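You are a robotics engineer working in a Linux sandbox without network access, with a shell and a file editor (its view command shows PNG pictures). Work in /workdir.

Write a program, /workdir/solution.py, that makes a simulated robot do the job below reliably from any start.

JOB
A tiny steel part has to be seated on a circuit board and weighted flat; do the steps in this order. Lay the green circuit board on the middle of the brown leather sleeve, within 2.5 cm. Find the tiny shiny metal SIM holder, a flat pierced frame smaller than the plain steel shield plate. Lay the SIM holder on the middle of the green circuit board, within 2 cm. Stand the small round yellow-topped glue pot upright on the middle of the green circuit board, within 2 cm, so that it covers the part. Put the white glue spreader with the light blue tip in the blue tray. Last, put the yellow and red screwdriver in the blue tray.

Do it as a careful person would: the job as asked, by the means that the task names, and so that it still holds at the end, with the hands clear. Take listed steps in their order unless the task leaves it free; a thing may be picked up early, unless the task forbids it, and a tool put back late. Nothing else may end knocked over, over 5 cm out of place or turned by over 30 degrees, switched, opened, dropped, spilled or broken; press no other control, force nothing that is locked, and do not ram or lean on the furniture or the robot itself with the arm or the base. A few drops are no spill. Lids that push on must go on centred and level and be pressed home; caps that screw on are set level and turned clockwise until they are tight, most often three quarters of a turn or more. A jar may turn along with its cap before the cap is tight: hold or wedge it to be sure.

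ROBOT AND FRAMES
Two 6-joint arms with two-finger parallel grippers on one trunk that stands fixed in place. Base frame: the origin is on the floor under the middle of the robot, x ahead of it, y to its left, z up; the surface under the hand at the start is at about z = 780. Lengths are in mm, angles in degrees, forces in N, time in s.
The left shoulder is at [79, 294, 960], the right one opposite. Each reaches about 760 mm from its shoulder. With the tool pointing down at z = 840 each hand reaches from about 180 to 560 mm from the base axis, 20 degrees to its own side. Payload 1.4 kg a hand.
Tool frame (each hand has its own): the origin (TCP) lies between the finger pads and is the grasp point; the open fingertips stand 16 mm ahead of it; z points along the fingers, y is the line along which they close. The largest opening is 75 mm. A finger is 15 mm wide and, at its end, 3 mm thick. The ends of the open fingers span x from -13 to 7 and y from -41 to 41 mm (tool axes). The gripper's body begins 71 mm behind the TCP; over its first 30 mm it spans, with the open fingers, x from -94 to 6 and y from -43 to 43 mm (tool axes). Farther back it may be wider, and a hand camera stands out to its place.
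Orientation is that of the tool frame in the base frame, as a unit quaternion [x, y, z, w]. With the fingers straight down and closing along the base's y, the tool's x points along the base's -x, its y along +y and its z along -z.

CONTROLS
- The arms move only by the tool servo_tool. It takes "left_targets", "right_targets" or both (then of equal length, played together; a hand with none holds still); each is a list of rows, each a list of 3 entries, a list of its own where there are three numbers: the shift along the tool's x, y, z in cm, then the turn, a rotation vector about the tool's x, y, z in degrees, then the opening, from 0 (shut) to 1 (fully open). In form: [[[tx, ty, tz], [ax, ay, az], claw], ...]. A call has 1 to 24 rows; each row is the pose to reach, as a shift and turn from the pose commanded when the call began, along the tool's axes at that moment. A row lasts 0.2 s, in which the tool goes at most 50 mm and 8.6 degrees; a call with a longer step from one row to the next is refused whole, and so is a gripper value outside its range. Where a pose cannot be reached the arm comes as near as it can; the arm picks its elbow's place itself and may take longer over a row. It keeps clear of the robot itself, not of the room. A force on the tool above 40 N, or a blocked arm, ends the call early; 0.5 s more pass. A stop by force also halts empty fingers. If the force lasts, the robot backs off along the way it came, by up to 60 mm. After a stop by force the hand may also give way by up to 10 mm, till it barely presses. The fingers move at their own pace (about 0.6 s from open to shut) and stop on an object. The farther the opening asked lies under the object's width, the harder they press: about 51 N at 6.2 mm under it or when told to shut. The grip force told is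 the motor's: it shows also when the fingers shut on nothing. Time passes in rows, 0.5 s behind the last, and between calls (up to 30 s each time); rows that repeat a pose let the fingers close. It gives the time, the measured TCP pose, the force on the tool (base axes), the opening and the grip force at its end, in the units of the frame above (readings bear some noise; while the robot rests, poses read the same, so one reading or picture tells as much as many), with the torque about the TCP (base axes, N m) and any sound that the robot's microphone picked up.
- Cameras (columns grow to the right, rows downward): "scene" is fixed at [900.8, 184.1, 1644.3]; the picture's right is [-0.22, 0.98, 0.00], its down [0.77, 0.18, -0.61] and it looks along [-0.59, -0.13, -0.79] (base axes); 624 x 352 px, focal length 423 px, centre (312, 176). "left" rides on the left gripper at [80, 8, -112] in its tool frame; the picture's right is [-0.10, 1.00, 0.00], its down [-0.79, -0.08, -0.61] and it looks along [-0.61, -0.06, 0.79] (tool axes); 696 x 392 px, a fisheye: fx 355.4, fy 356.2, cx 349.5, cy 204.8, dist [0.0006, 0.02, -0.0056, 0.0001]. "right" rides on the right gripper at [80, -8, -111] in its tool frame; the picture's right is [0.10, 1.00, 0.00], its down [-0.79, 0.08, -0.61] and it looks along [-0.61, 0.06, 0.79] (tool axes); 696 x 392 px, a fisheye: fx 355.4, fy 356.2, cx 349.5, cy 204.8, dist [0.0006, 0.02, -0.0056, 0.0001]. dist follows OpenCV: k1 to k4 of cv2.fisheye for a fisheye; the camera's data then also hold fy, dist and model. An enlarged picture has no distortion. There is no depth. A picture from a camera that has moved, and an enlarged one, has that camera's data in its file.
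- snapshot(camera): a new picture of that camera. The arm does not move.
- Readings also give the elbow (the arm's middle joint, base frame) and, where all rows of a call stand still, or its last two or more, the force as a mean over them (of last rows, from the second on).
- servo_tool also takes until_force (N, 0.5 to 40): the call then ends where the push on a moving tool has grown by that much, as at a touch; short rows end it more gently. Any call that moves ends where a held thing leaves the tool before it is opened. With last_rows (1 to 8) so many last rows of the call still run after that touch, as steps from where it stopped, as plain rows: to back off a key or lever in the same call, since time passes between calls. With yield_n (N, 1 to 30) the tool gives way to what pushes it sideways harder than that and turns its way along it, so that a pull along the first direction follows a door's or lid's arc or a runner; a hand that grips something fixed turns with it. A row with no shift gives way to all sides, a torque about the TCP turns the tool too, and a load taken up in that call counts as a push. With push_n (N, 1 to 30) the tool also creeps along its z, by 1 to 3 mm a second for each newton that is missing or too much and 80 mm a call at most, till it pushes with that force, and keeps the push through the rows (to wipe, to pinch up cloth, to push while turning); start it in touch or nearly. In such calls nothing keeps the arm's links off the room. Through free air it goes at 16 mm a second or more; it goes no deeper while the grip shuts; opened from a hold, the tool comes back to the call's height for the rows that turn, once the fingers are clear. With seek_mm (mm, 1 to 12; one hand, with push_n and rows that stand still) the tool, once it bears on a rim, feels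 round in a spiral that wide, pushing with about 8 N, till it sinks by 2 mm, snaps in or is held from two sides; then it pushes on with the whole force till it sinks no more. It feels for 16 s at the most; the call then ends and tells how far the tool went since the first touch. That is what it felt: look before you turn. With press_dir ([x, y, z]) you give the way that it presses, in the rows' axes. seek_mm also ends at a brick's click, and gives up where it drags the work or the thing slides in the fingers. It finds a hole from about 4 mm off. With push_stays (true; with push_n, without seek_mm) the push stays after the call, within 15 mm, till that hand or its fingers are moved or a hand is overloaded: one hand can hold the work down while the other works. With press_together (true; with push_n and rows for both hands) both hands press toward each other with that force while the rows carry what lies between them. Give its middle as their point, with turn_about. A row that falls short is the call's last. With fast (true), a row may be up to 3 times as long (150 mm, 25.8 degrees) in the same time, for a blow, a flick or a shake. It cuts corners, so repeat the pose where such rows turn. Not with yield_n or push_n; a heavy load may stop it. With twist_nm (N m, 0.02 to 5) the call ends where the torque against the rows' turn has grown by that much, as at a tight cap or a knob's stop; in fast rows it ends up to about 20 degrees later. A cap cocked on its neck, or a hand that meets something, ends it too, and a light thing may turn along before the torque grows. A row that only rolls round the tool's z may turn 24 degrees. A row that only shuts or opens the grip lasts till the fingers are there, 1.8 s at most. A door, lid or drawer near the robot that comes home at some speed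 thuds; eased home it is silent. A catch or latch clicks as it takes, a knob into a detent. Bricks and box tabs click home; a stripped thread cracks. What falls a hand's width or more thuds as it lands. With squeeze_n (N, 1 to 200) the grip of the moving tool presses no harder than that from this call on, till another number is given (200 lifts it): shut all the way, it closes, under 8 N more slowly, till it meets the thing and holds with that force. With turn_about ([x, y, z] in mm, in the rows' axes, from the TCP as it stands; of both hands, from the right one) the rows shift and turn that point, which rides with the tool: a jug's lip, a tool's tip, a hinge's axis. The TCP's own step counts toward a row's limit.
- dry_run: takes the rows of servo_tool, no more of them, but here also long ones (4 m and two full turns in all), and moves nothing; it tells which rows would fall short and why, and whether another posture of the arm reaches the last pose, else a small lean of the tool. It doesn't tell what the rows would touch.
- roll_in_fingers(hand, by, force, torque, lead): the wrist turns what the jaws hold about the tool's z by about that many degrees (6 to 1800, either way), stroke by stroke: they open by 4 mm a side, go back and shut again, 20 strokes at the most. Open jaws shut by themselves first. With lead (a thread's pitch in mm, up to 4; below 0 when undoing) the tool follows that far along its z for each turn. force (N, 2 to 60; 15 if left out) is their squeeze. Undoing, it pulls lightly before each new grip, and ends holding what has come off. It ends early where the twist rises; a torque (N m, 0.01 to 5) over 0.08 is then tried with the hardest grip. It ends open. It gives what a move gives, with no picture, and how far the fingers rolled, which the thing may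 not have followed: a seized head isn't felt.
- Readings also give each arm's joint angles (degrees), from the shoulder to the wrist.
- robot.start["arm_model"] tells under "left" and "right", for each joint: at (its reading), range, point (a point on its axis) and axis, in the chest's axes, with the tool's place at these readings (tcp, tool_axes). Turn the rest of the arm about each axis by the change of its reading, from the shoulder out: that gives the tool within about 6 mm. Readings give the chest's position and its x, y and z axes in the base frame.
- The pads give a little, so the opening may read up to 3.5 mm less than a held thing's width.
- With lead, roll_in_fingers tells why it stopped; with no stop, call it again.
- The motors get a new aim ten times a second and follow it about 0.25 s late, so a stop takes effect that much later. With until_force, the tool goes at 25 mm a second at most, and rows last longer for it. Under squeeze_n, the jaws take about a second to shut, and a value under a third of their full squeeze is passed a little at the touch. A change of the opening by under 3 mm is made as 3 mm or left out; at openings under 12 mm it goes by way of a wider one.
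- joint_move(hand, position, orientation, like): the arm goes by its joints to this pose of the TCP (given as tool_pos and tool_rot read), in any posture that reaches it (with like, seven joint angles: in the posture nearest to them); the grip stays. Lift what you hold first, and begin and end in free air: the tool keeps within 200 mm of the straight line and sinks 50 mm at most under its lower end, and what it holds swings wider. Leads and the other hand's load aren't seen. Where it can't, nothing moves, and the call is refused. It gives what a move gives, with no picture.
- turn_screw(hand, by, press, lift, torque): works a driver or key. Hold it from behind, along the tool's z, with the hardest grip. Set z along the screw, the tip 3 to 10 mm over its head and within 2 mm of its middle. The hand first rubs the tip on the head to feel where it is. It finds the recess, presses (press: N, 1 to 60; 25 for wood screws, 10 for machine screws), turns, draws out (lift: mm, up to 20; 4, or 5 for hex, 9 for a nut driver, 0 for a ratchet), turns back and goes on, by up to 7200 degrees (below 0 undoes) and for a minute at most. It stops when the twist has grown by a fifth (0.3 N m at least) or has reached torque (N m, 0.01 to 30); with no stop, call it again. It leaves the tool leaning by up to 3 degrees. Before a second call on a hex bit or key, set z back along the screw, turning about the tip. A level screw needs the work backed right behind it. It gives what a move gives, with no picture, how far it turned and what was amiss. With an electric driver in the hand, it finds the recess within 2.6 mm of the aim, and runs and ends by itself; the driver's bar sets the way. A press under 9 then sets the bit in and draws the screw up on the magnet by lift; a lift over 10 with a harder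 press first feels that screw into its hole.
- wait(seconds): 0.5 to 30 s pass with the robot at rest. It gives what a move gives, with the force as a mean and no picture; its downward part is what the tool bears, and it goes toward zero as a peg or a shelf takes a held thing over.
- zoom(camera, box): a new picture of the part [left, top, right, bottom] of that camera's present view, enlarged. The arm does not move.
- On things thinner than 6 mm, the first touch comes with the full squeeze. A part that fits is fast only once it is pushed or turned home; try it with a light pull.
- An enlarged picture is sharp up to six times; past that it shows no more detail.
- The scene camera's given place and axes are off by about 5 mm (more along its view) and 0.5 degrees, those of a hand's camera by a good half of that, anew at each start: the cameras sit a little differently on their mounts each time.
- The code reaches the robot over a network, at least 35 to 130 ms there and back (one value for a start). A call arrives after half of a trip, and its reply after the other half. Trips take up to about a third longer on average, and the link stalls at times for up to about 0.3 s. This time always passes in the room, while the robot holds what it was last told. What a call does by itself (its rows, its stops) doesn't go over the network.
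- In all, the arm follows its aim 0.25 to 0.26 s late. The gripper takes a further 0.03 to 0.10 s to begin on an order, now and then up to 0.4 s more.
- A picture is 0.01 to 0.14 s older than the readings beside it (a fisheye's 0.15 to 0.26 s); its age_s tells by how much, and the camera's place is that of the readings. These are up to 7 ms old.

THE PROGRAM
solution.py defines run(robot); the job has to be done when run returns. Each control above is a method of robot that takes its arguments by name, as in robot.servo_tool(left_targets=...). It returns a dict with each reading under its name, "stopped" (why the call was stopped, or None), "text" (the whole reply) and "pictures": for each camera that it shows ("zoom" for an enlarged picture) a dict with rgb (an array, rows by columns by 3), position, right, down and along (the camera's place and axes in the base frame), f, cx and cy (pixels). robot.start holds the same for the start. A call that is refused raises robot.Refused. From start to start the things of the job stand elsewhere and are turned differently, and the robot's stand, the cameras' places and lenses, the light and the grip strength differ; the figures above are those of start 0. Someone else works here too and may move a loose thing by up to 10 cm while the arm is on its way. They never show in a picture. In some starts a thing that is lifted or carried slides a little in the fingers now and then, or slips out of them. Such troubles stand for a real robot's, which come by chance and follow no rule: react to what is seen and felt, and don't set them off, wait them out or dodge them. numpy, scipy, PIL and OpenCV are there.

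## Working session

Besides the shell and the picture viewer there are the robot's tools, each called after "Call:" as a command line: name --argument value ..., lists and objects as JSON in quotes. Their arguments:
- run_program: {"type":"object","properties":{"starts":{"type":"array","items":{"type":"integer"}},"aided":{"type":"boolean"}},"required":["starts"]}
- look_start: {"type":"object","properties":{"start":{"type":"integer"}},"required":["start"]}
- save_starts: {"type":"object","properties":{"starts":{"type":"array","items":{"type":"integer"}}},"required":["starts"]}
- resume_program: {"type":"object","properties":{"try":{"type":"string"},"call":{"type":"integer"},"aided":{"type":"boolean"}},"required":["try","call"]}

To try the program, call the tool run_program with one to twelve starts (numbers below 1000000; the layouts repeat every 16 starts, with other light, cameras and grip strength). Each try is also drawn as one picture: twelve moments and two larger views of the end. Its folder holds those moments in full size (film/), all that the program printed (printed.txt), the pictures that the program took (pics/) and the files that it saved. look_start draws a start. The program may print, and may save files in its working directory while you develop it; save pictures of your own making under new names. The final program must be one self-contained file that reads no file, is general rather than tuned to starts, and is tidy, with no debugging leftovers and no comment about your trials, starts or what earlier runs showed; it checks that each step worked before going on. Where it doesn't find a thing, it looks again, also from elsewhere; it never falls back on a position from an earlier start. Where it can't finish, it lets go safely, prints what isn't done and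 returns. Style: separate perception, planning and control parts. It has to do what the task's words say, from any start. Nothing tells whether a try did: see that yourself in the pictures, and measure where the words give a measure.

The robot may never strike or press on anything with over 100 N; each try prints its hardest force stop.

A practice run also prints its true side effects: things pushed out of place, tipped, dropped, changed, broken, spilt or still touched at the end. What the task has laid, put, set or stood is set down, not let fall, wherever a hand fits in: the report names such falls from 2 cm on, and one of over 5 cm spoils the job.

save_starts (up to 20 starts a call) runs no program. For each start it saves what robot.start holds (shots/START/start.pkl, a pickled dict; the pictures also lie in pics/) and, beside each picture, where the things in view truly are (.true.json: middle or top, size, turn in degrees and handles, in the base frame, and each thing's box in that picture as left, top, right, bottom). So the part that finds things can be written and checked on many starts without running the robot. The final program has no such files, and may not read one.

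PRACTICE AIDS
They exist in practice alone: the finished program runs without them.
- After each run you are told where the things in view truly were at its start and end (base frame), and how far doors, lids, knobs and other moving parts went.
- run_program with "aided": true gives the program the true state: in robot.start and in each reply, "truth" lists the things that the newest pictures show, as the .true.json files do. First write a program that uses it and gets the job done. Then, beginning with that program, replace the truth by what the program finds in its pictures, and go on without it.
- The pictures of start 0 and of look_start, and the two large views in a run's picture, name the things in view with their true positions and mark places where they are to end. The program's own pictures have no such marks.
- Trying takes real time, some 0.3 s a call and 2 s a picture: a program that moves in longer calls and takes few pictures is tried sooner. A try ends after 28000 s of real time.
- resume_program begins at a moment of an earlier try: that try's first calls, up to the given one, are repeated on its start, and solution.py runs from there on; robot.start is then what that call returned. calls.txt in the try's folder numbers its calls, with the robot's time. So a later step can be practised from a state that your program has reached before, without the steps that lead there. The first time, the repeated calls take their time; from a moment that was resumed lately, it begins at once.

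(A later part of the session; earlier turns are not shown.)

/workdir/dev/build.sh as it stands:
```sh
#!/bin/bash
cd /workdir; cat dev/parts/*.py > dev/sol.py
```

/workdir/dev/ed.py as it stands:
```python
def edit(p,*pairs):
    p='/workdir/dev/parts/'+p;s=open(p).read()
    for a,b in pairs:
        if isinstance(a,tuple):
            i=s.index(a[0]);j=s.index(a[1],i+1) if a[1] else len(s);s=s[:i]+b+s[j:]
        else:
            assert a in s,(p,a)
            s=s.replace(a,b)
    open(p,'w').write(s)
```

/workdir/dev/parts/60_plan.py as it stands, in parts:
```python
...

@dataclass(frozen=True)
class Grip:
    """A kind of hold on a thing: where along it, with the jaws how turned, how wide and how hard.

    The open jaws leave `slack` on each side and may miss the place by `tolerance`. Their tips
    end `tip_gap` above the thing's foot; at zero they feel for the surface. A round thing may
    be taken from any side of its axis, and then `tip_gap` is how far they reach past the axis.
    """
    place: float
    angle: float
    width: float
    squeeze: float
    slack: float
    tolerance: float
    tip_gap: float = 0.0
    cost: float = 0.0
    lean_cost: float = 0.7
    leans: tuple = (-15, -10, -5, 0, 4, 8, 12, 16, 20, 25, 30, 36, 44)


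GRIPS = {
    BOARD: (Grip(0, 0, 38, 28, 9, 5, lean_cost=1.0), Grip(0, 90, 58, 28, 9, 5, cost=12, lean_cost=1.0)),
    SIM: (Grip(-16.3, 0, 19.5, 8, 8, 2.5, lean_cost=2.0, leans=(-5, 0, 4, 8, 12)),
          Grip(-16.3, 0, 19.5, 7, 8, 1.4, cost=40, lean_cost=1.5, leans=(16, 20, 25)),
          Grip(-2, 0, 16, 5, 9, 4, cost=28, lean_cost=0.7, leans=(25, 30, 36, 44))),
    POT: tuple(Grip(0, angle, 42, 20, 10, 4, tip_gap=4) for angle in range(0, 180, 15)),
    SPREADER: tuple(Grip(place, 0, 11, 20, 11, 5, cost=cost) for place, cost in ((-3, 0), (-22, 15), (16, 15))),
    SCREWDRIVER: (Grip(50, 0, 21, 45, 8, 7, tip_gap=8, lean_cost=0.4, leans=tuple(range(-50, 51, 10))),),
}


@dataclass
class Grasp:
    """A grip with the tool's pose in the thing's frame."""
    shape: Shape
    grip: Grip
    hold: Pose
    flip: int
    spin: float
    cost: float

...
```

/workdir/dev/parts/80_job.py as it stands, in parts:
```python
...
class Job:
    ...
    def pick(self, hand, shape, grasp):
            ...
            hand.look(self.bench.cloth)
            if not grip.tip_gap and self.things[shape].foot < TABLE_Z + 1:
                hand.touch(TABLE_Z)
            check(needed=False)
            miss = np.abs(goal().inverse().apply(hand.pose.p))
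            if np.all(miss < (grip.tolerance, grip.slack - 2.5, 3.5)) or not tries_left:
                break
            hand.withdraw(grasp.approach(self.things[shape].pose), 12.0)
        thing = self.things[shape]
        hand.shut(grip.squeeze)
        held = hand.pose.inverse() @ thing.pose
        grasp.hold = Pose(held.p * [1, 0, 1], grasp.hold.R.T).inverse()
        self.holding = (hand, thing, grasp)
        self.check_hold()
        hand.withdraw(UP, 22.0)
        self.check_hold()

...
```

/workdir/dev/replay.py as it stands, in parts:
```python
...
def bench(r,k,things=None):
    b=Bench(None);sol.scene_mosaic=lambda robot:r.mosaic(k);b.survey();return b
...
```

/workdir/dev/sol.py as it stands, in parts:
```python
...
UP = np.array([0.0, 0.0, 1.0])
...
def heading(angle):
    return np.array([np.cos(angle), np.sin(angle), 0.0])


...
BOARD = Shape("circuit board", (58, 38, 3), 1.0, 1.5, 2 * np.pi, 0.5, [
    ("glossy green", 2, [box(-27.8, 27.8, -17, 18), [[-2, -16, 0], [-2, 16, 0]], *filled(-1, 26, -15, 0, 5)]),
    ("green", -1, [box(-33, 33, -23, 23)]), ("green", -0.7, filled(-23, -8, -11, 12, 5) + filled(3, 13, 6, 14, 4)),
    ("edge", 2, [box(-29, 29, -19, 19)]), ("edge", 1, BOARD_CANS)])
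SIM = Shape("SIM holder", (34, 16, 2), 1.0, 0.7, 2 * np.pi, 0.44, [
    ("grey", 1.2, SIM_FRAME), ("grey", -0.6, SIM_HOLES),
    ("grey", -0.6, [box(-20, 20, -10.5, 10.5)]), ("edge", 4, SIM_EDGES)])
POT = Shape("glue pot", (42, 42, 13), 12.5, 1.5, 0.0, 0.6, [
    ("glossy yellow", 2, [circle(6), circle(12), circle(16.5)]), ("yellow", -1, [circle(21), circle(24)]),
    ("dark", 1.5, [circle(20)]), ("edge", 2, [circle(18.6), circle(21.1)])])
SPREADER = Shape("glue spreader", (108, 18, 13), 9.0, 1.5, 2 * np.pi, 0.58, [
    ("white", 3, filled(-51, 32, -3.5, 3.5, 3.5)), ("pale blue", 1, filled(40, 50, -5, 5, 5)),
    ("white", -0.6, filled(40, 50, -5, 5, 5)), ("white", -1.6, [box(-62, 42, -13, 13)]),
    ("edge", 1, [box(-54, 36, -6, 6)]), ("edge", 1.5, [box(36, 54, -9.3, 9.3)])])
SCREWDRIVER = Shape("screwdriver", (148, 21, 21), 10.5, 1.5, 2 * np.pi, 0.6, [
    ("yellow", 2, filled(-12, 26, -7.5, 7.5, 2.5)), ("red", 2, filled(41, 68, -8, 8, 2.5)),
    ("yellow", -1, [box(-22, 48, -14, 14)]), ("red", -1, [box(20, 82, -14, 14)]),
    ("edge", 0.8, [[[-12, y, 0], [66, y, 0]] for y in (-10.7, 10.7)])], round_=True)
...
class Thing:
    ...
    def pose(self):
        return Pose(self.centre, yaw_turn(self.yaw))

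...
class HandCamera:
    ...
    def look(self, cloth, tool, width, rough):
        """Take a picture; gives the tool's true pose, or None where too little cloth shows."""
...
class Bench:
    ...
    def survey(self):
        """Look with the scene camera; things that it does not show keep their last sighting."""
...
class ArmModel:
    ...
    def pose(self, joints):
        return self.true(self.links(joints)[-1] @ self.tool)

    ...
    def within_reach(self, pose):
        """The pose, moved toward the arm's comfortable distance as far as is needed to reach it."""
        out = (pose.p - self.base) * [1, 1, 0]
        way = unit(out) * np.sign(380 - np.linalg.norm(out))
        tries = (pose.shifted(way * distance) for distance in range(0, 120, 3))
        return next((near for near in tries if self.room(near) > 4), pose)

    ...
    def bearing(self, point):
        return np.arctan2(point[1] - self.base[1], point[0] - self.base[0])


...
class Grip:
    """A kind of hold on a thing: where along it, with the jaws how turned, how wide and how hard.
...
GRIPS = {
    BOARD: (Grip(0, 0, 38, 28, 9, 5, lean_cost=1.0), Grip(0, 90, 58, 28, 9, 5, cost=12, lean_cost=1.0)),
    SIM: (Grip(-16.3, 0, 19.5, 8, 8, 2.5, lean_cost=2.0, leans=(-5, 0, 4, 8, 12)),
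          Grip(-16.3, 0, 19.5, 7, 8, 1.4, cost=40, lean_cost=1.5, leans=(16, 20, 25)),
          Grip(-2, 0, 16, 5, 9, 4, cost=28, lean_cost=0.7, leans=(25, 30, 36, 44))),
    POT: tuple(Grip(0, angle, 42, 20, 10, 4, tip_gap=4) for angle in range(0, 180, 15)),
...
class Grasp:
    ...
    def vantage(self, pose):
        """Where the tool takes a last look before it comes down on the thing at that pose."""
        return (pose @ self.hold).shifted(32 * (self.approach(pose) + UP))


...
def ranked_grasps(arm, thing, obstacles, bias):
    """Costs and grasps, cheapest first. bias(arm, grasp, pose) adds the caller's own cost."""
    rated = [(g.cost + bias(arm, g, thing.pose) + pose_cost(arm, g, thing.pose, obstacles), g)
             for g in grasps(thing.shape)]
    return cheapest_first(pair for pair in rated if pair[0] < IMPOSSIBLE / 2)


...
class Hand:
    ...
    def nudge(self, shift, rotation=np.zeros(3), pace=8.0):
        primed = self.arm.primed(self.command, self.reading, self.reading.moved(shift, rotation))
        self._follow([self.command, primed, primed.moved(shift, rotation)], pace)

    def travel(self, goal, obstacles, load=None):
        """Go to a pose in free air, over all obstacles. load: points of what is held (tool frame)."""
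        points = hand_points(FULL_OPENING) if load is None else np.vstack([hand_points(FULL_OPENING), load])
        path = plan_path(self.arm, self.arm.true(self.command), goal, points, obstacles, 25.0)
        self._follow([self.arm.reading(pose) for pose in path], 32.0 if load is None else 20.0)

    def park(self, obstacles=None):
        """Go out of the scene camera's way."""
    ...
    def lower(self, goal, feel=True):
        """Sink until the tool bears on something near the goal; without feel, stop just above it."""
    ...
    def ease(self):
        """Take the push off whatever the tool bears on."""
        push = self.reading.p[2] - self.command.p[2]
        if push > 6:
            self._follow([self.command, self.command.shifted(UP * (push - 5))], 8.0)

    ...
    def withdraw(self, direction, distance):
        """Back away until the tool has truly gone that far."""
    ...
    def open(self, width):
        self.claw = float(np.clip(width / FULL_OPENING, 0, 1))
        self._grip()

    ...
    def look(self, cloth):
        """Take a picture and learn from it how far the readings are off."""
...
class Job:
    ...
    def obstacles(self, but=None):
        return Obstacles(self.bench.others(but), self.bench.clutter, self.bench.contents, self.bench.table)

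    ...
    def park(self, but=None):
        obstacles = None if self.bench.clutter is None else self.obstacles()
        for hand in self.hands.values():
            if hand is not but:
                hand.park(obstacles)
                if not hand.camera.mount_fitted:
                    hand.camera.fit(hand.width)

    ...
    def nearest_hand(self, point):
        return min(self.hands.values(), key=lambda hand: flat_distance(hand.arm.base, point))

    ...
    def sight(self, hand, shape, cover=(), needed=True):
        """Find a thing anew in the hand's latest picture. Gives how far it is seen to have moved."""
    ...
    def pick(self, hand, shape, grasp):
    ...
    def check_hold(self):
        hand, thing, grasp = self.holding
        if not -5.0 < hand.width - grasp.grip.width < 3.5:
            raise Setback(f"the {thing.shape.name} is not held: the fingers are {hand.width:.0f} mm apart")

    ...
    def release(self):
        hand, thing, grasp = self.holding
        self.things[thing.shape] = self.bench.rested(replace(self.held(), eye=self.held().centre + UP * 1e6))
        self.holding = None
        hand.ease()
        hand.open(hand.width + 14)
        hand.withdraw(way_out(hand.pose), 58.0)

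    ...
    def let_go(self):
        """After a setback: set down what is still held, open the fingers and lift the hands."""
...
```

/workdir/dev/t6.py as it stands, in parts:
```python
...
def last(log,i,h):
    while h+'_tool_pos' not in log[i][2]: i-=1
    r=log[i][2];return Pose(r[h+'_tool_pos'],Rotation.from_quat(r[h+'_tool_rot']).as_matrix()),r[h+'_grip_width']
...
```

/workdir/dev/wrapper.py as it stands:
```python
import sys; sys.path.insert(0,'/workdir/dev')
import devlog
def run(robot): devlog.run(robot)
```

```bash
cd /workdir; cat > dev/exp_sim2.py <<'EOF'
"""dev only: repeated SIM grasps with variants"""
import sys; sys.path.insert(0,'/workdir/dev')
import numpy as np, sol, devlog, collections
from sol import *
FRAME=lambda lean,sq=5,place=-2:Grip(place,0,16,sq,9,4,leans=(lean,))
CAP=lambda lean,sq=8:Grip(-16.3,0,19.5,sq,8,1.4,leans=(lean,))
VARIANTS=dict(f25=(FRAME(25),''),f25e=(FRAME(25),'e'),f31=(FRAME(31),''),f31e=(FRAME(31),'e'),f38=(FRAME(38),''),c22=(CAP(22),''),c22e=(CAP(22),'e'))
ROUNDS=3
def trial(job,hand,grip,opt):
    sol.GRIPS[SIM]=(grip,);ob=job.obstacles(but=SIM);th=job.things[SIM]
    g=ranked_grasps(hand.arm,th,ob,lambda *a:0)[0][1]
    hand.travel(hand.arm.within_reach(g.vantage(th.pose)),job.obstacles());hand.look(job.bench.cloth);job.sight(hand,SIM)
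    s0=hand.shut;info=[]
    def shut(q):
        if 'e' in opt: hand.ease()
        s0(q);info.append(job.bench.robot.last[hand.name+'_grip_force'])
    hand.shut=shut;stage='pick'
    try:
        job.pick(hand,SIM,g);stage='carry';th=job.things[SIM]
        back=-heading(hand.arm.bearing(th.centre))*40
        hand.nudge(back+UP*5,pace=20);hand.nudge(-back-UP*5,pace=20);job.check_hold();stage='down'
        hand.lower(th.pose@g.hold,False);job.check_hold();stage='OK';job.release()
    except Setback as e:
        if stage=='pick': stage='lift' if 'left the' in str(e) else 'grip' if 'not held' in str(e) else str(e)[:20]
        job.holding=None;hand.open(34);hand.withdraw(UP,30.)
    hand.shut=s0
    return '%s%.0f'%(stage,info[0] if info else -1)
def main(robot):
    job=Job(robot);job.park();job.bench.survey();hand=job.nearest_hand(job.things[SIM].centre);res=collections.defaultdict(list)
    for k in range(ROUNDS):
        for name,(grip,opt) in VARIANTS.items():
            try: res[name].append(trial(job,hand,grip,opt))
            except (Setback,IndexError) as e: res[name].append('x');job.let_go()
    print(dict(res))
def run(robot): devlog.run(robot,main)
EOF
cat > solution.py <<'EOF'
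import sys; sys.path.insert(0,'/workdir/dev')
import exp_sim2
def run(robot): exp_sim2.run(robot)
EOF
```

```text
(no output)
```

Call:
run_program --starts '[80,75,91,69]' --aided true

```text
start 80: the program ran to its end; ended at 833 s after 741 calls; force stops 0; side effects: none; picture: runs/020_start80/film.png
truly, at the start (base frame, mm): green circuit board middle [354.0, 314.0, 781.0], turned -65.0 degrees; brown leather phone sleeve middle [433.0, 126.0, 782.0], turned 107.0 degrees; sim holder middle [406.0, 12.0, 781.0], turned 30.0 degrees; screen glue pot middle [362.0, 404.0, 786.0], turned -6.0 degrees; glue spreader middle [292.0, 6.0, 786.0], turned 168.0 degrees; parts tray top [370.0, -270.0, 783.0], turned 0.0 degrees; yellow and red screwdriver middle [638.0, 7.0, 808.0], turned -75.0 degrees; black circuit board middle [370.0, -200.0, 785.0], turned 5.0 degrees; parts tray middle [370.0, -270.0, 800.0], turned 0.0 degrees; cell tester middle [555.0, 265.0, 794.0], turned -90.0 degrees; heating plate dial middle [536.0, 373.0, 811.0], turned to 0.0 degrees (shut 0.0, open 270.0); cell tester slider middle [573.0, 294.0, 807.0], slid to -0.0 (shut 0.0, open 4.0); spare phone battery middle [370.0, -320.0, 786.0], turned 2.0 degrees; white corner bracket middle [545.0, 64.0, 781.0], turned -90.0 degrees; mobile phone middle [547.0, -126.0, 784.0], turned 2.0 degrees; phone battery middle [595.0, 126.0, 786.0], turned -125.0 degrees
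truly, at the end (base frame, mm): green circuit board middle [354.0, 314.0, 781.0], turned -65.0 degrees; brown leather phone sleeve middle [433.0, 126.0, 782.0], turned 107.0 degrees; sim holder middle [420.0, 21.0, 781.0], turned 27.0 degrees; screen glue pot middle [362.0, 404.0, 786.0], turned -6.0 degrees; glue spreader middle [292.0, 6.0, 786.0], turned 168.0 degrees; parts tray top [370.0, -270.0, 783.0], turned 0.0 degrees; yellow and red screwdriver middle [638.0, 7.0, 808.0], turned -75.0 degrees; white corner bracket middle [545.0, 64.0, 781.0], turned -90.0 degrees; remote list key middle [573.0, 2.0, 797.0], slid to -0.0 (shut 0.0, open 1.0); remote number zero key middle [575.0, -14.0, 797.0], slid to -0.0 (shut 0.0, open 1.0); remote last key middle [577.0, -30.0, 797.0], slid to -0.0 (shut 0.0, open 1.0); remote number seven key middle [584.0, 4.0, 797.0], slid to -0.0 (shut 0.0, open 1.0); remote number eight key middle [586.0, -12.0, 797.0], slid to -0.0 (shut 0.0, open 1.0); remote number nine key middle [588.0, -28.0, 797.0], slid to -0.0 (shut 0.0, open 1.0); remote number four key middle [596.0, 5.0, 797.0], slid to -0.0 (shut 0.0, open 1.0); remote number five key middle [597.0, -11.0, 797.0], slid to -0.0 (shut 0.0, open 1.0)
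truly, parts that move: heating plate dial turns from 0 (shut) to 270 (open) degrees: 0 at the start, 0 to 0 on the way, 0 at the end; cell tester slider slides from 0 (shut) to 4 (open) mm: -0 at the start, -0 to -0 on the way, -0 at the end; remote last key slides from 0 (shut) to 1 (open) mm: -0 at the start, -0 to -0 on the way, -0 at the end; remote number zero key slides from 0 (shut) to 1 (open) mm: -0 at the start, -0 to -0 on the way, -0 at the end; remote list key slides from 0 (shut) to 1 (open) mm: -0 at the start, -0 to -0 on the way, -0 at the end; charger start key slides from 0 (shut) to 2 (open) mm: -0 at the start, -0 to -0 on the way, -0 at the end; remote number seven key slides from 0 (shut) to 1 (open) mm: -0 at the start, -0 to -0 on the way, -0 at the end; remote number eight key slides from 0 (shut) to 1 (open) mm: -0 at the start, -0 to -0 on the way, -0 at the end
{'f25': ['lift8', 'lift7', 'lift6'], 'f25e': ['lift6', 'lift6', 'lift6'], 'f31': ['OK6', 'OK6', 'OK7'], 'f31e': ['OK6', 'lift6', 'OK6'], 'f38': ['OK6', 'OK6', 'OK7'], 'c22': ['grip39', 'OK9', 'grip2'], 'c22e': ['OK11', 'OK6', 'OK10']}

start 75: the program ran to its end; ended at 928 s after 778 calls; force stops 0; side effects: none; picture: runs/020_start75/film.png
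truly, at the start (base frame, mm): green circuit board middle [406.0, 300.0, 781.0], turned 176.0 degrees; brown leather phone sleeve middle [499.0, 127.0, 782.0], turned -82.0 degrees; sim holder middle [518.0, 11.0, 781.0], turned 90.0 degrees; screen glue pot middle [359.0, 243.0, 786.0], turned -2.0 degrees; glue spreader middle [318.0, -37.0, 786.0], turned 108.0 degrees; parts tray top [420.0, -270.0, 783.0], turned 0.0 degrees; yellow and red screwdriver middle [688.0, 7.0, 808.0], turned -75.0 degrees; black circuit board middle [420.0, -200.0, 785.0], turned 5.0 degrees; parts tray middle [420.0, -270.0, 800.0], turned 0.0 degrees; spare phone battery middle [420.0, -320.0, 786.0], turned 2.0 degrees; mobile phone middle [597.0, -126.0, 784.0], turned 2.0 degrees; spare phone battery middle [600.0, -244.0, 782.0], turned -88.0 degrees; heating plate dial middle [586.0, 373.0, 811.0], turned to 0.0 degrees (shut 0.0, open 270.0); white corner bracket middle [595.0, 63.0, 781.0], turned -90.0 degrees; charger start key middle [573.0, -363.0, 797.0], slid to -0.0 (shut 0.0, open 2.0); battery charger middle [635.0, -335.0, 799.0], turned -90.0 degrees
truly, at the end (base frame, mm): green circuit board middle [406.0, 300.0, 781.0], turned 176.0 degrees; brown leather phone sleeve middle [499.0, 127.0, 782.0], turned -82.0 degrees; sim holder middle [513.0, -15.0, 781.0], turned 68.0 degrees; screen glue pot middle [359.0, 243.0, 786.0], turned -2.0 degrees; glue spreader middle [318.0, -37.0, 786.0], turned 108.0 degrees; parts tray top [420.0, -270.0, 783.0], turned 0.0 degrees; yellow and red screwdriver middle [688.0, 7.0, 808.0], turned -75.0 degrees; remote list key middle [623.0, 2.0, 797.0], slid to -0.0 (shut 0.0, open 1.0); white corner bracket middle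 [595.0, 63.0, 781.0], turned -90.0 degrees; mobile phone middle [597.0, -126.0, 784.0], turned 2.0 degrees; remote info key middle [684.0, -7.0, 797.0], slid to -0.0 (shut 0.0, open 1.0); remote volume down key middle [682.0, 8.0, 797.0], slid to -0.0 (shut 0.0, open 1.0); remote channel down key middle [685.0, -23.0, 797.0], slid to -0.0 (shut 0.0, open 1.0); tweezers upper leg middle [669.0, 50.0, 784.0], turned to -0.0 degrees (shut 0.0, open 3.0); curved tweezers middle [667.0, 55.0, 781.0], turned 158.0 degrees; remote back key middle [711.0, 13.0, 797.0], slid to -0.0 (shut 0.0, open 1.0)
truly, parts that move: heating plate dial turns from 0 (shut) to 270 (open) degrees: 0 at the start, 0 to 0 on the way, 0 at the end; charger start key slides from 0 (shut) to 2 (open) mm: -0 at the start, -0 to -0 on the way, -0 at the end; tweezers upper leg turns from 0 (shut) to 3 (open) degrees: -0 at the start, -0 to -0 on the way, -0 at the end; remote back key slides from 0 (shut) to 1 (open) mm: -0 at the start, -0 to -0 on the way, -0 at the end; remote exit key slides from 0 (shut) to 1 (open) mm: -0 at the start, -0 to -0 on the way, -0 at the end; remote list key slides from 0 (shut) to 1 (open) mm: -0 at the start, -0 to -0 on the way, -0 at the end; remote number zero key slides from 0 (shut) to 1 (open) mm: -0 at the start, -0 to -0 on the way, -0 at the end; remote number seven key slides from 0 (shut) to 1 (open) mm: -0 at the start, -0 to -0 on the way, -0 at the end
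{'f25': ['lift8', 'lift7', 'lift7'], 'f25e': ['lift8', 'lift6', 'lift7'], 'f31': ['OK6', 'OK7', 'OK7'], 'f31e': ['OK7', 'lift6', 'OK7'], 'f38': ['OK7', 'OK7', 'OK6'], 'c22': ['grip0', 'OK10', 'OK8'], 'c22e': ['grip0', 'OK5', 'OK7']}

start 91: the program ran to its end; ended at 971 s after 840 calls; force stops 0; side effects: none; picture: runs/020_start91/film.png
truly, at the start (base frame, mm): green circuit board middle [406.0, 300.0, 781.0], turned 176.0 degrees; brown leather phone sleeve middle [499.0, 127.0, 782.0], turned -82.0 degrees; sim holder middle [518.0, 11.0, 781.0], turned 90.0 degrees; screen glue pot middle [359.0, 243.0, 786.0], turned -2.0 degrees; glue spreader middle [318.0, -37.0, 786.0], turned 108.0 degrees; parts tray top [420.0, -270.0, 783.0], turned 0.0 degrees; yellow and red screwdriver middle [688.0, 7.0, 808.0], turned -75.0 degrees; black circuit board middle [420.0, -200.0, 785.0], turned 5.0 degrees; parts tray middle [420.0, -270.0, 800.0], turned 0.0 degrees; spare phone battery middle [420.0, -320.0, 786.0], turned 2.0 degrees; mobile phone middle [597.0, -126.0, 784.0], turned 2.0 degrees; white corner bracket middle [595.0, 64.0, 781.0], turned -90.0 degrees; remote last key middle [627.0, -30.0, 797.0], slid to -0.0 (shut 0.0, open 1.0); remote number zero key middle [625.0, -14.0, 797.0], slid to -0.0 (shut 0.0, open 1.0); heating plate dial middle [586.0, 373.0, 811.0], turned to 0.0 degrees (shut 0.0, open 270.0); remote list key middle [623.0, 2.0, 797.0], slid to -0.0 (shut 0.0, open 1.0)
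truly, at the end (base frame, mm): green circuit board middle [406.0, 300.0, 781.0], turned 176.0 degrees; brown leather phone sleeve middle [499.0, 127.0, 782.0], turned -82.0 degrees; sim holder middle [515.0, -12.0, 781.0], turned 76.0 degrees; screen glue pot middle [359.0, 243.0, 786.0], turned -2.0 degrees; glue spreader middle [318.0, -37.0, 786.0], turned 108.0 degrees; parts tray top [420.0, -270.0, 783.0], turned 0.0 degrees; yellow and red screwdriver middle [688.0, 7.0, 808.0], turned -75.0 degrees; remote list key middle [623.0, 2.0, 797.0], slid to -0.0 (shut 0.0, open 1.0); remote number zero key middle [625.0, -14.0, 797.0], slid to -0.0 (shut 0.0, open 1.0); remote last key middle [627.0, -30.0, 797.0], slid to -0.0 (shut 0.0, open 1.0); remote number seven key middle [634.0, 4.0, 797.0], slid to -0.0 (shut 0.0, open 1.0); remote number eight key middle [636.0, -12.0, 797.0], slid to -0.0 (shut 0.0, open 1.0); white corner bracket middle [595.0, 64.0, 781.0], turned -90.0 degrees; remote number nine key middle [638.0, -28.0, 797.0], slid to -0.0 (shut 0.0, open 1.0); remote battery cover middle [635.0, -12.0, 781.0], slid to 0.0 (shut 0.0, open 50.0); remote number four key middle [646.0, 5.0, 797.0], slid to -0.0 (shut 0.0, open 1.0)
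truly, parts that move: remote last key slides from 0 (shut) to 1 (open) mm: -0 at the start, -0 to -0 on the way, -0 at the end; remote number zero key slides from 0 (shut) to 1 (open) mm: -0 at the start, -0 to -0 on the way, -0 at the end; heating plate dial turns from 0 (shut) to 270 (open) degrees: 0 at the start, 0 to 0 on the way, 0 at the end; remote list key slides from 0 (shut) to 1 (open) mm: -0 at the start, -0 to -0 on the way, -0 at the end; charger start key slides from 0 (shut) to 2 (open) mm: -0 at the start, -0 to -0 on the way, -0 at the end; remote number seven key slides from 0 (shut) to 1 (open) mm: -0 at the start, -0 to -0 on the way, -0 at the end; remote number eight key slides from 0 (shut) to 1 (open) mm: -0 at the start, -0 to -0 on the way, -0 at the end; remote number four key slides from 0 (shut) to 1 (open) mm: -0 at the start, -0 to -0 on the way, -0 at the end
{'f25': ['lift7', 'lift3', 'lift6'], 'f25e': ['OK6', 'lift7', 'lift3'], 'f31': ['OK6', 'OK9', 'OK7'], 'f31e': ['OK7', 'OK6', 'OK8'], 'f38': ['OK6', 'OK6', 'OK7'], 'c22': ['grip1', 'OK6', 'OK10'], 'c22e': ['OK6', 'OK8', 'OK5']}

start 69: the program ran to its end; ended at 961 s after 824 calls; force stops 2, the hardest at 40 N; side effects: none; picture: runs/020_start69/film.png
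truly, at the start (base frame, mm): green circuit board middle [488.0, 354.0, 781.0], turned -10.0 degrees; brown leather phone sleeve middle [430.0, 220.0, 782.0], turned -68.0 degrees; sim holder middle [523.0, 116.0, 781.0], turned 69.0 degrees; screen glue pot middle [326.0, 351.0, 786.0], turned -50.0 degrees; glue spreader middle [314.0, -64.0, 786.0], turned 67.0 degrees; parts tray top [420.0, -270.0, 783.0], turned 0.0 degrees; yellow and red screwdriver middle [688.0, 7.0, 808.0], turned -75.0 degrees; black circuit board middle [420.0, -200.0, 785.0], turned 5.0 degrees; parts tray middle [420.0, -270.0, 800.0], turned 0.0 degrees; heating plate dial middle [586.0, 373.0, 811.0], turned to 0.0 degrees (shut 0.0, open 270.0); spare phone battery middle [420.0, -320.0, 786.0], turned 2.0 degrees; cell tester middle [605.0, 265.0, 794.0], turned -90.0 degrees; cell tester slider middle [623.0, 294.0, 807.0], slid to -0.0 (shut 0.0, open 4.0); mobile phone middle [597.0, -126.0, 784.0], turned 2.0 degrees; white corner bracket middle [595.0, 64.0, 781.0], turned -90.0 degrees; remote number zero key middle [625.0, -14.0, 797.0], slid to -0.0 (shut 0.0, open 1.0)
truly, at the end (base frame, mm): green circuit board middle [488.0, 354.0, 781.0], turned -10.0 degrees; brown leather phone sleeve middle [430.0, 220.0, 782.0], turned -68.0 degrees; sim holder middle [533.0, 121.0, 781.0], turned 67.0 degrees; glue spreader middle [314.0, -64.0, 786.0], turned 67.0 degrees; parts tray top [420.0, -270.0, 783.0], turned 0.0 degrees; yellow and red screwdriver middle [688.0, 7.0, 808.0], turned -75.0 degrees; white corner bracket middle [595.0, 64.0, 781.0], turned -90.0 degrees; phone battery middle [645.0, 126.0, 786.0], turned -125.0 degrees; opened phone middle [657.0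, 119.0, 786.0], turned -125.0 degrees; steel shield plate middle [667.0, 157.0, 780.0], turned -90.0 degrees; remote list key middle [623.0, 2.0, 797.0], slid to -0.0 (shut 0.0, open 1.0); tweezers upper leg middle [669.0, 51.0, 784.0], turned to -0.0 degrees (shut 0.0, open 3.0); remote number zero key middle [625.0, -14.0, 797.0], slid to -0.0 (shut 0.0, open 1.0); curved tweezers middle [667.0, 55.0, 781.0], turned 158.0 degrees; remote number one key middle [657.0, 6.0, 797.0], slid to -0.0 (shut 0.0, open 1.0); remote number eight key middle [636.0, -12.0, 797.0], slid to -0.0 (shut 0.0, open 1.0)
truly, parts that move: heating plate dial turns from 0 (shut) to 270 (open) degrees: 0 at the start, 0 to 0 on the way, 0 at the end; cell tester slider slides from 0 (shut) to 4 (open) mm: -0 at the start, -0 to -0 on the way, -0 at the end; remote number zero key slides from 0 (shut) to 1 (open) mm: -0 at the start, -0 to -0 on the way, -0 at the end; remote number eight key slides from 0 (shut) to 1 (open) mm: -0 at the start, -0 to -0 on the way, -0 at the end; remote number five key slides from 0 (shut) to 1 (open) mm: -0 at the start, -0 to -0 on the way, -0 at the end; charger start key slides from 0 (shut) to 2 (open) mm: -0 at the start, -0 to -0 on the way, -0 at the end; tweezers upper leg turns from 0 (shut) to 3 (open) degrees: -0 at the start, -0 to -0 on the way, -0 at the end; remote number one key slides from 0 (shut) to 1 (open) mm: -0 at the start, -0 to -0 on the way, -0 at the end
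{'f25': ['OK6', 'OK7', 'OK6'], 'f25e': ['OK7', 'stopped in row 6 (le6', 'stopped in row 7 (le5'], 'f31': ['OK6', 'OK7', 'OK7'], 'f31e': ['OK7', 'OK6', 'OK7'], 'f38': ['OK7', 'OK6', 'OK7'], 'c22': ['grip20', 'OK11', 'grip40'], 'c22e': ['OK8', 'OK5', 'OK11']}
```

```bash
cd /workdir; python3 - <<'EOF'
import re
s=open('dev/exp_sim2.py').read()
s=re.sub(r"VARIANTS=.*\n","UPR=lambda lean,sq=8:Grip(-16.3,0,19.5,sq,8,2.5,leans=(lean,))\nVARIANTS=dict(c4=(UPR(4),''),c4e=(UPR(4),'e'),c12=(UPR(12),''),c12e=(UPR(12),'e'),c12e14=(UPR(12,14),'e'),f44=(FRAME(44),''),f35s8=(FRAME(35,8),''))\n",s)
open('dev/exp_sim2.py','w').write(s)
EOF
```

```text
(no output)
```

Call:
run_program --starts '[80,65,72]' --aided true

```text
start 80: the program ran to its end; ended at 950 s after 826 calls; force stops 0; side effects: none; picture: runs/021_start80/film.png
truly, at the start (base frame, mm): green circuit board middle [354.0, 314.0, 781.0], turned -65.0 degrees; brown leather phone sleeve middle [433.0, 126.0, 782.0], turned 107.0 degrees; sim holder middle [406.0, 12.0, 781.0], turned 30.0 degrees; screen glue pot middle [362.0, 404.0, 786.0], turned -6.0 degrees; glue spreader middle [292.0, 6.0, 786.0], turned 168.0 degrees; parts tray top [370.0, -270.0, 783.0], turned 0.0 degrees; yellow and red screwdriver middle [638.0, 7.0, 808.0], turned -75.0 degrees; black circuit board middle [370.0, -200.0, 785.0], turned 5.0 degrees; parts tray middle [370.0, -270.0, 800.0], turned 0.0 degrees; cell tester middle [555.0, 265.0, 794.0], turned -90.0 degrees; heating plate dial middle [536.0, 373.0, 811.0], turned to 0.0 degrees (shut 0.0, open 270.0); cell tester slider middle [573.0, 294.0, 807.0], slid to -0.0 (shut 0.0, open 4.0); spare phone battery middle [370.0, -320.0, 786.0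], turned 2.0 degrees; white corner bracket middle [545.0, 64.0, 781.0], turned -90.0 degrees; mobile phone middle [547.0, -126.0, 784.0], turned 2.0 degrees; phone battery middle [595.0, 126.0, 786.0], turned -125.0 degrees
truly, at the end (base frame, mm): green circuit board middle [354.0, 314.0, 781.0], turned -65.0 degrees; brown leather phone sleeve middle [433.0, 126.0, 782.0], turned 107.0 degrees; sim holder middle [365.0, -61.0, 781.0], turned 59.0 degrees; screen glue pot middle [362.0, 404.0, 786.0], turned -6.0 degrees; glue spreader middle [292.0, 6.0, 786.0], turned 169.0 degrees; parts tray top [370.0, -270.0, 783.0], turned 0.0 degrees; yellow and red screwdriver middle [638.0, 7.0, 808.0], turned -75.0 degrees; black circuit board middle [370.0, -200.0, 785.0], turned 5.0 degrees; mobile phone middle [547.0, -126.0, 784.0], turned 2.0 degrees; parts tray middle [370.0, -270.0, 800.0], turned 0.0 degrees; remote last key middle [577.0, -30.0, 797.0], slid to -0.0 (shut 0.0, open 1.0); remote number zero key middle [575.0, -14.0, 797.0], slid to -0.0 (shut 0.0, open 1.0); remote list key middle [573.0, 2.0, 797.0], slid to -0.0 (shut 0.0, open 1.0); white corner bracket middle [545.0, 64.0, 781.0], turned -90.0 degrees; remote number nine key middle [588.0, -28.0, 797.0], slid to -0.0 (shut 0.0, open 1.0); remote number eight key middle [586.0, -12.0, 797.0], slid to -0.0 (shut 0.0, open 1.0)
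truly, parts that move: heating plate dial turns from 0 (shut) to 270 (open) degrees: 0 at the start, 0 to 0 on the way, 0 at the end; cell tester slider slides from 0 (shut) to 4 (open) mm: -0 at the start, -0 to -0 on the way, -0 at the end; remote last key slides from 0 (shut) to 1 (open) mm: -0 at the start, -0 to -0 on the way, -0 at the end; remote number zero key slides from 0 (shut) to 1 (open) mm: -0 at the start, -0 to -0 on the way, -0 at the end; remote list key slides from 0 (shut) to 1 (open) mm: -0 at the start, -0 to -0 on the way, -0 at the end; charger start key slides from 0 (shut) to 2 (open) mm: -0 at the start, -0 to -0 on the way, -0 at the end; remote number seven key slides from 0 (shut) to 1 (open) mm: -0 at the start, -0 to -0 on the way, -0 at the end; remote number eight key slides from 0 (shut) to 1 (open) mm: -0 at the start, -0 to -0 on the way, -0 at the end
{'c4': ['the SIM holder has b-1', 'OK11', 'OK7'], 'c4e': ['OK10', 'OK6', 'OK11'], 'c12': ['OK11', 'grip13', 'OK7'], 'c12e': ['OK6', 'OK11', 'OK8'], 'c12e14': ['OK14', 'OK13', 'OK14'], 'f44': ['OK3', 'OK4', 'OK5'], 'f35s8': ['OK11', 'OK11', 'OK10']}

start 65: the program ran to its end; ended at 1000 s after 870 calls; force stops 0; side effects: none; picture: runs/021_start65/film.png
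truly, at the start (base frame, mm): green circuit board middle [466.0, 322.0, 781.0], turned 158.0 degrees; brown leather phone sleeve middle [386.0, 213.0, 782.0], turned 18.0 degrees; sim holder middle [367.0, 87.0, 781.0], turned -174.0 degrees; screen glue pot middle [441.0, 401.0, 786.0], turned -42.0 degrees; glue spreader middle [321.0, -48.0, 786.0], turned 60.0 degrees; parts tray top [420.0, -270.0, 783.0], turned 0.0 degrees; yellow and red screwdriver middle [688.0, 7.0, 808.0], turned -75.0 degrees; black circuit board middle [420.0, -200.0, 785.0], turned 5.0 degrees; parts tray middle [420.0, -270.0, 800.0], turned 0.0 degrees; spare phone battery middle [420.0, -320.0, 786.0], turned 2.0 degrees; heating plate dial middle [586.0, 373.0, 811.0], turned to 0.0 degrees (shut 0.0, open 270.0); cell tester middle [605.0, 265.0, 794.0], turned -90.0 degrees; cell tester slider middle [623.0, 294.0, 807.0], slid to -0.0 (shut 0.0, open 4.0); mobile phone middle [597.0, -126.0, 784.0], turned 2.0 degrees; white corner bracket middle [595.0, 64.0, 781.0], turned -90.0 degrees; phone battery middle [645.0, 126.0, 786.0], turned -125.0 degrees
truly, at the end (base frame, mm): green circuit board middle [466.0, 322.0, 781.0], turned 158.0 degrees; brown leather phone sleeve middle [386.0, 213.0, 782.0], turned 18.0 degrees; sim holder middle [341.0, 89.0, 781.0], turned 176.0 degrees; screen glue pot middle [441.0, 401.0, 786.0], turned -42.0 degrees; glue spreader middle [321.0, -48.0, 786.0], turned 60.0 degrees; parts tray top [420.0, -270.0, 783.0], turned 0.0 degrees; yellow and red screwdriver middle [688.0, 7.0, 808.0], turned -75.0 degrees; white corner bracket middle [595.0, 64.0, 781.0], turned -90.0 degrees; spare phone battery middle [420.0, -320.0,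 786.0], turned 2.0 degrees; remote list key middle [623.0, 2.0, 797.0], slid to -0.0 (shut 0.0, open 1.0); remote number zero key middle [625.0, -14.0, 797.0], slid to -0.0 (shut 0.0, open 1.0); remote number seven key middle [634.0, 4.0, 797.0], slid to -0.0 (shut 0.0, open 1.0); phone battery middle [645.0, 126.0, 786.0], turned -125.0 degrees; black circuit board middle [420.0, -200.0, 785.0], turned 5.0 degrees; parts tray middle [420.0, -270.0, 800.0], turned 0.0 degrees; remote last key middle [627.0, -30.0, 797.0], slid to -0.0 (shut 0.0, open 1.0)
truly, parts that move: heating plate dial turns from 0 (shut) to 270 (open) degrees: 0 at the start, 0 to 0 on the way, 0 at the end; cell tester slider slides from 0 (shut) to 4 (open) mm: -0 at the start, -0 to -0 on the way, -0 at the end; charger start key slides from 0 (shut) to 2 (open) mm: -0 at the start, -0 to -0 on the way, -0 at the end; tweezers upper leg turns from 0 (shut) to 3 (open) degrees: -0 at the start, -0 to -0 on the way, -0 at the end; remote list key slides from 0 (shut) to 1 (open) mm: -0 at the start, -0 to -0 on the way, -0 at the end; remote number zero key slides from 0 (shut) to 1 (open) mm: -0 at the start, -0 to -0 on the way, -0 at the end; remote number seven key slides from 0 (shut) to 1 (open) mm: -0 at the start, -0 to -0 on the way, -0 at the end; remote last key slides from 0 (shut) to 1 (open) mm: -0 at the start, -0 to -0 on the way, -0 at the end
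{'c4': ['OK5', 'OK8', 'carry8'], 'c4e': ['OK7', 'OK7', 'OK5'], 'c12': ['OK6', 'OK8', 'carry10'], 'c12e': ['OK7', 'OK7', 'OK7'], 'c12e14': ['OK13', 'OK15', 'OK14'], 'f44': ['OK9', 'OK7', 'OK8'], 'f35s8': ['OK8', 'OK8', 'OK8']}

start 72: the program ran to its end; ended at 964 s after 840 calls; force stops 0; side effects: none; picture: runs/021_start72/film.png
truly, at the start (base frame, mm): green circuit board middle [498.0, 355.0, 781.0], turned 104.0 degrees; brown leather phone sleeve middle [363.0, 122.0, 782.0], turned 0.0 degrees; sim holder middle [449.0, -27.0, 781.0], turned -56.0 degrees; screen glue pot middle [314.0, 228.0, 786.0], turned 70.0 degrees; glue spreader middle [443.0, 19.0, 786.0], turned -3.0 degrees; parts tray top [420.0, -270.0, 783.0], turned 0.0 degrees; yellow and red screwdriver middle [688.0, 7.0, 808.0], turned -75.0 degrees; black circuit board middle [420.0, -200.0, 785.0], turned 5.0 degrees; parts tray middle [420.0, -270.0, 800.0], turned 0.0 degrees; spare phone battery middle [420.0, -320.0, 786.0], turned 2.0 degrees; mobile phone middle [597.0, -126.0, 784.0], turned 2.0 degrees; white corner bracket middle [595.0, 63.0, 781.0], turned -90.0 degrees; heating plate dial middle [586.0, 373.0, 811.0], turned to 0.0 degrees (shut 0.0, open 270.0); spare phone battery middle [600.0, -244.0, 782.0], turned -88.0 degrees
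truly, at the end (base frame, mm): green circuit board middle [498.0, 355.0, 781.0], turned 104.0 degrees; brown leather phone sleeve middle [363.0, 122.0, 782.0], turned 0.0 degrees; sim holder middle [443.0, 0.0, 781.0], turned -69.0 degrees; screen glue pot middle [314.0, 228.0, 786.0], turned 70.0 degrees; glue spreader middle [442.0, 29.0, 786.0], turned -6.0 degrees; parts tray top [420.0, -270.0, 783.0], turned 0.0 degrees; yellow and red screwdriver middle [688.0, 7.0, 808.0], turned -75.0 degrees; white corner bracket middle [595.0, 63.0, 781.0], turned -90.0 degrees; remote last key middle [627.0, -30.0, 797.0], slid to -0.0 (shut 0.0, open 1.0); remote battery cover middle [635.0, -13.0, 781.0], slid to 0.0 (shut 0.0, open 50.0); mobile phone middle [597.0, -126.0, 784.0], turned 2.0 degrees; black circuit board middle [420.0, -200.0, 785.0], turned 5.0 degrees; tweezers upper leg middle [669.0, 50.0, 784.0], turned to -0.0 degrees (shut 0.0, open 3.0); phone battery middle [646.0, 126.0, 786.0], turned -125.0 degrees; curved tweezers middle [667.0, 55.0, 781.0], turned 158.0 degrees; opened phone middle [657.0, 119.0, 786.0], turned -125.0 degrees
truly, parts that move: heating plate dial turns from 0 (shut) to 270 (open) degrees: 0 at the start, 0 to 0 on the way, 0 at the end; charger start key slides from 0 (shut) to 2 (open) mm: -0 at the start, -0 to -0 on the way, -0 at the end; tweezers upper leg turns from 0 (shut) to 3 (open) degrees: -0 at the start, -0 to -0 on the way, -0 at the end; remote volume up key slides from 0 (shut) to 1 (open) mm: -0 at the start, -0 to -0 on the way, -0 at the end; remote battery cover slides from 0 (shut) to 50 (open) mm: 0 at the start, 0 to 0 on the way, 0 at the end; remote list key slides from 0 (shut) to 1 (open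) mm: -0 at the start, -0 to -0 on the way, -0 at the end; remote number zero key slides from 0 (shut) to 1 (open) mm: -0 at the start, -0 to -0 on the way, -0 at the end; remote number seven key slides from 0 (shut) to 1 (open) mm: -0 at the start, -0 to -0 on the way, -0 at the end
{'c4': ['OK10', 'OK6', 'OK10'], 'c4e': ['OK6', 'OK5', 'OK7'], 'c12': ['OK12', 'OK7', 'OK7'], 'c12e': ['OK7', 'OK6', 'OK10'], 'c12e14': ['OK14', 'OK14', 'OK15'], 'f44': ['OK7', 'OK7', 'OK7'], 'f35s8': ['OK8', 'OK7', 'OK7']}
```

```bash
cd /workdir; cat > /tmp/e.py <<'EOF'
import sys; sys.path.insert(0,'/workdir/dev')
from ed import edit
edit('60_plan.py',
(('    """A kind of hold on a thing','@dataclass\nclass Grasp'),'''    """A kind of hold on a thing: where along it, with the jaws how turned, how wide and how hard.

    The open jaws leave `slack` on each side and may miss the place by `tolerance`. Their tips
    end `tip_gap` above the thing's foot; at zero they feel for the surface, and go on pressing
    on it while they shut only if `pressing`. A round thing may be taken from any side of its
    axis, and then `tip_gap` is how far they reach past the axis. Angles are in degrees.
    """
    place: float
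    width: float
    squeeze: float
    slack: float
    tolerance: float
    angle: float = 0.0
    tip_gap: float = 0.0
    pressing: bool = False
    cost: float = 0.0
    lean_cost: float = 0.7
    leans: tuple = (-15, -10, -5, 0, 4, 8, 12, 16, 20, 25, 30, 36, 44)


BOARD_ACROSS = Grip(place=0, width=38, squeeze=28, slack=9, tolerance=5, lean_cost=1.0)
SIM_BY_CAP = Grip(place=-16.3, width=19.5, squeeze=12, slack=8, tolerance=2.5, lean_cost=1.5, leans=(-5, 0, 4, 8, 12))
SIM_BY_FRAME = Grip(place=-2, width=16, squeeze=7, slack=9, tolerance=4, pressing=True,
                    cost=15, lean_cost=0.4, leans=(33, 38, 44))
POT_ACROSS = Grip(place=0, width=42, squeeze=25, slack=10, tolerance=4, tip_gap=4)
SPREADER_ACROSS = Grip(place=-3, width=11, squeeze=20, slack=11, tolerance=5)
SCREWDRIVER_BY_HANDLE = Grip(place=50, width=21, squeeze=45, slack=8, tolerance=7, tip_gap=8,
                             lean_cost=0.4, leans=tuple(range(-50, 51, 10)))
GRIPS = {
    BOARD: (BOARD_ACROSS, replace(BOARD_ACROSS, angle=90, width=58, cost=12)),
    SIM: (SIM_BY_CAP, replace(SIM_BY_CAP, tolerance=1.4, cost=10, leans=(16, 20, 25)), SIM_BY_FRAME),
    POT: tuple(replace(POT_ACROSS, angle=angle) for angle in range(0, 180, 15)),
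    SPREADER: (SPREADER_ACROSS, *(replace(SPREADER_ACROSS, place=place, cost=15) for place in (-22, 16))),
    SCREWDRIVER: (SCREWDRIVER_BY_HANDLE,),
}


'''))
edit('80_job.py',
('''        thing = self.things[shape]
        hand.shut(grip.squeeze)''','''        thing = self.things[shape]
        if not grip.tip_gap and not grip.pressing:
            hand.ease()
        hand.shut(grip.squeeze)'''))
EOF
python3 /tmp/e.py; dev/build.sh; python3 -c "
import sys; sys.path.insert(0,'dev'); import sol"; cp dev/wrapper.py solution.py; cat dev/dryplan.py | head -30
```

```text
import sys;sys.path.insert(0,'/workdir/dev')
from lib import *
import evalfind
class FR:
    def __init__(s,lay): s.start=pickle.load(open(f'/workdir/shots/{lay}/start.pkl','rb'))
for a in sys.argv[1:]:
  for d in sorted(glob.glob(f'/workdir/runs/{a}*')):
    s=int(d.split('start')[-1]);tag=os.path.basename(d)
    views=evalfind.mosaic(d) if tag<'009' else Run(tag).mosaic()
    sol.scene_mosaic=lambda robot:views
    j=Job(FR(s%16));j.bench.survey();out=tag
    for st in STEPS:
        if st.shape not in j.things or st.base not in j.things: out+=' | MISSING '+st.shape.name;continue
        if st.shape.round:
            t=j.things[st.shape];j.things[st.shape]=replace(t,centre=slide(t.centre,t.eye,808))
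        for k in range(2):
            t0=time.time();p=j.plan(st,None);z=p.grasp.hold.R[:,2]
            out+=' | %s%s %.0f t%.0f'%(p.arm.name[0],'R'*p.relay,p.cost,np.degrees(np.arccos(-z[2])))
            j.things[st.shape]=j.things[st.shape].at(p.place)
            if st.base is TRAY and not p.relay:
                tr=j.things[TRAY];tool=(p.place@p.grasp.hold).shifted(UP*62);oc=over_cloth(p.arm,tool,tool,j.bench.table)
                out+=' %s y%.0f oc%s b%.2f'%(tr.pose.inverse().apply(p.place.p)[:2].astype(int),np.degrees(j.things[st.shape].yaw),oc.p[:2].astype(int),j.bench.table.bare_share(oc.p,80))
            if not p.relay: break
    print(out,flush=True)
```

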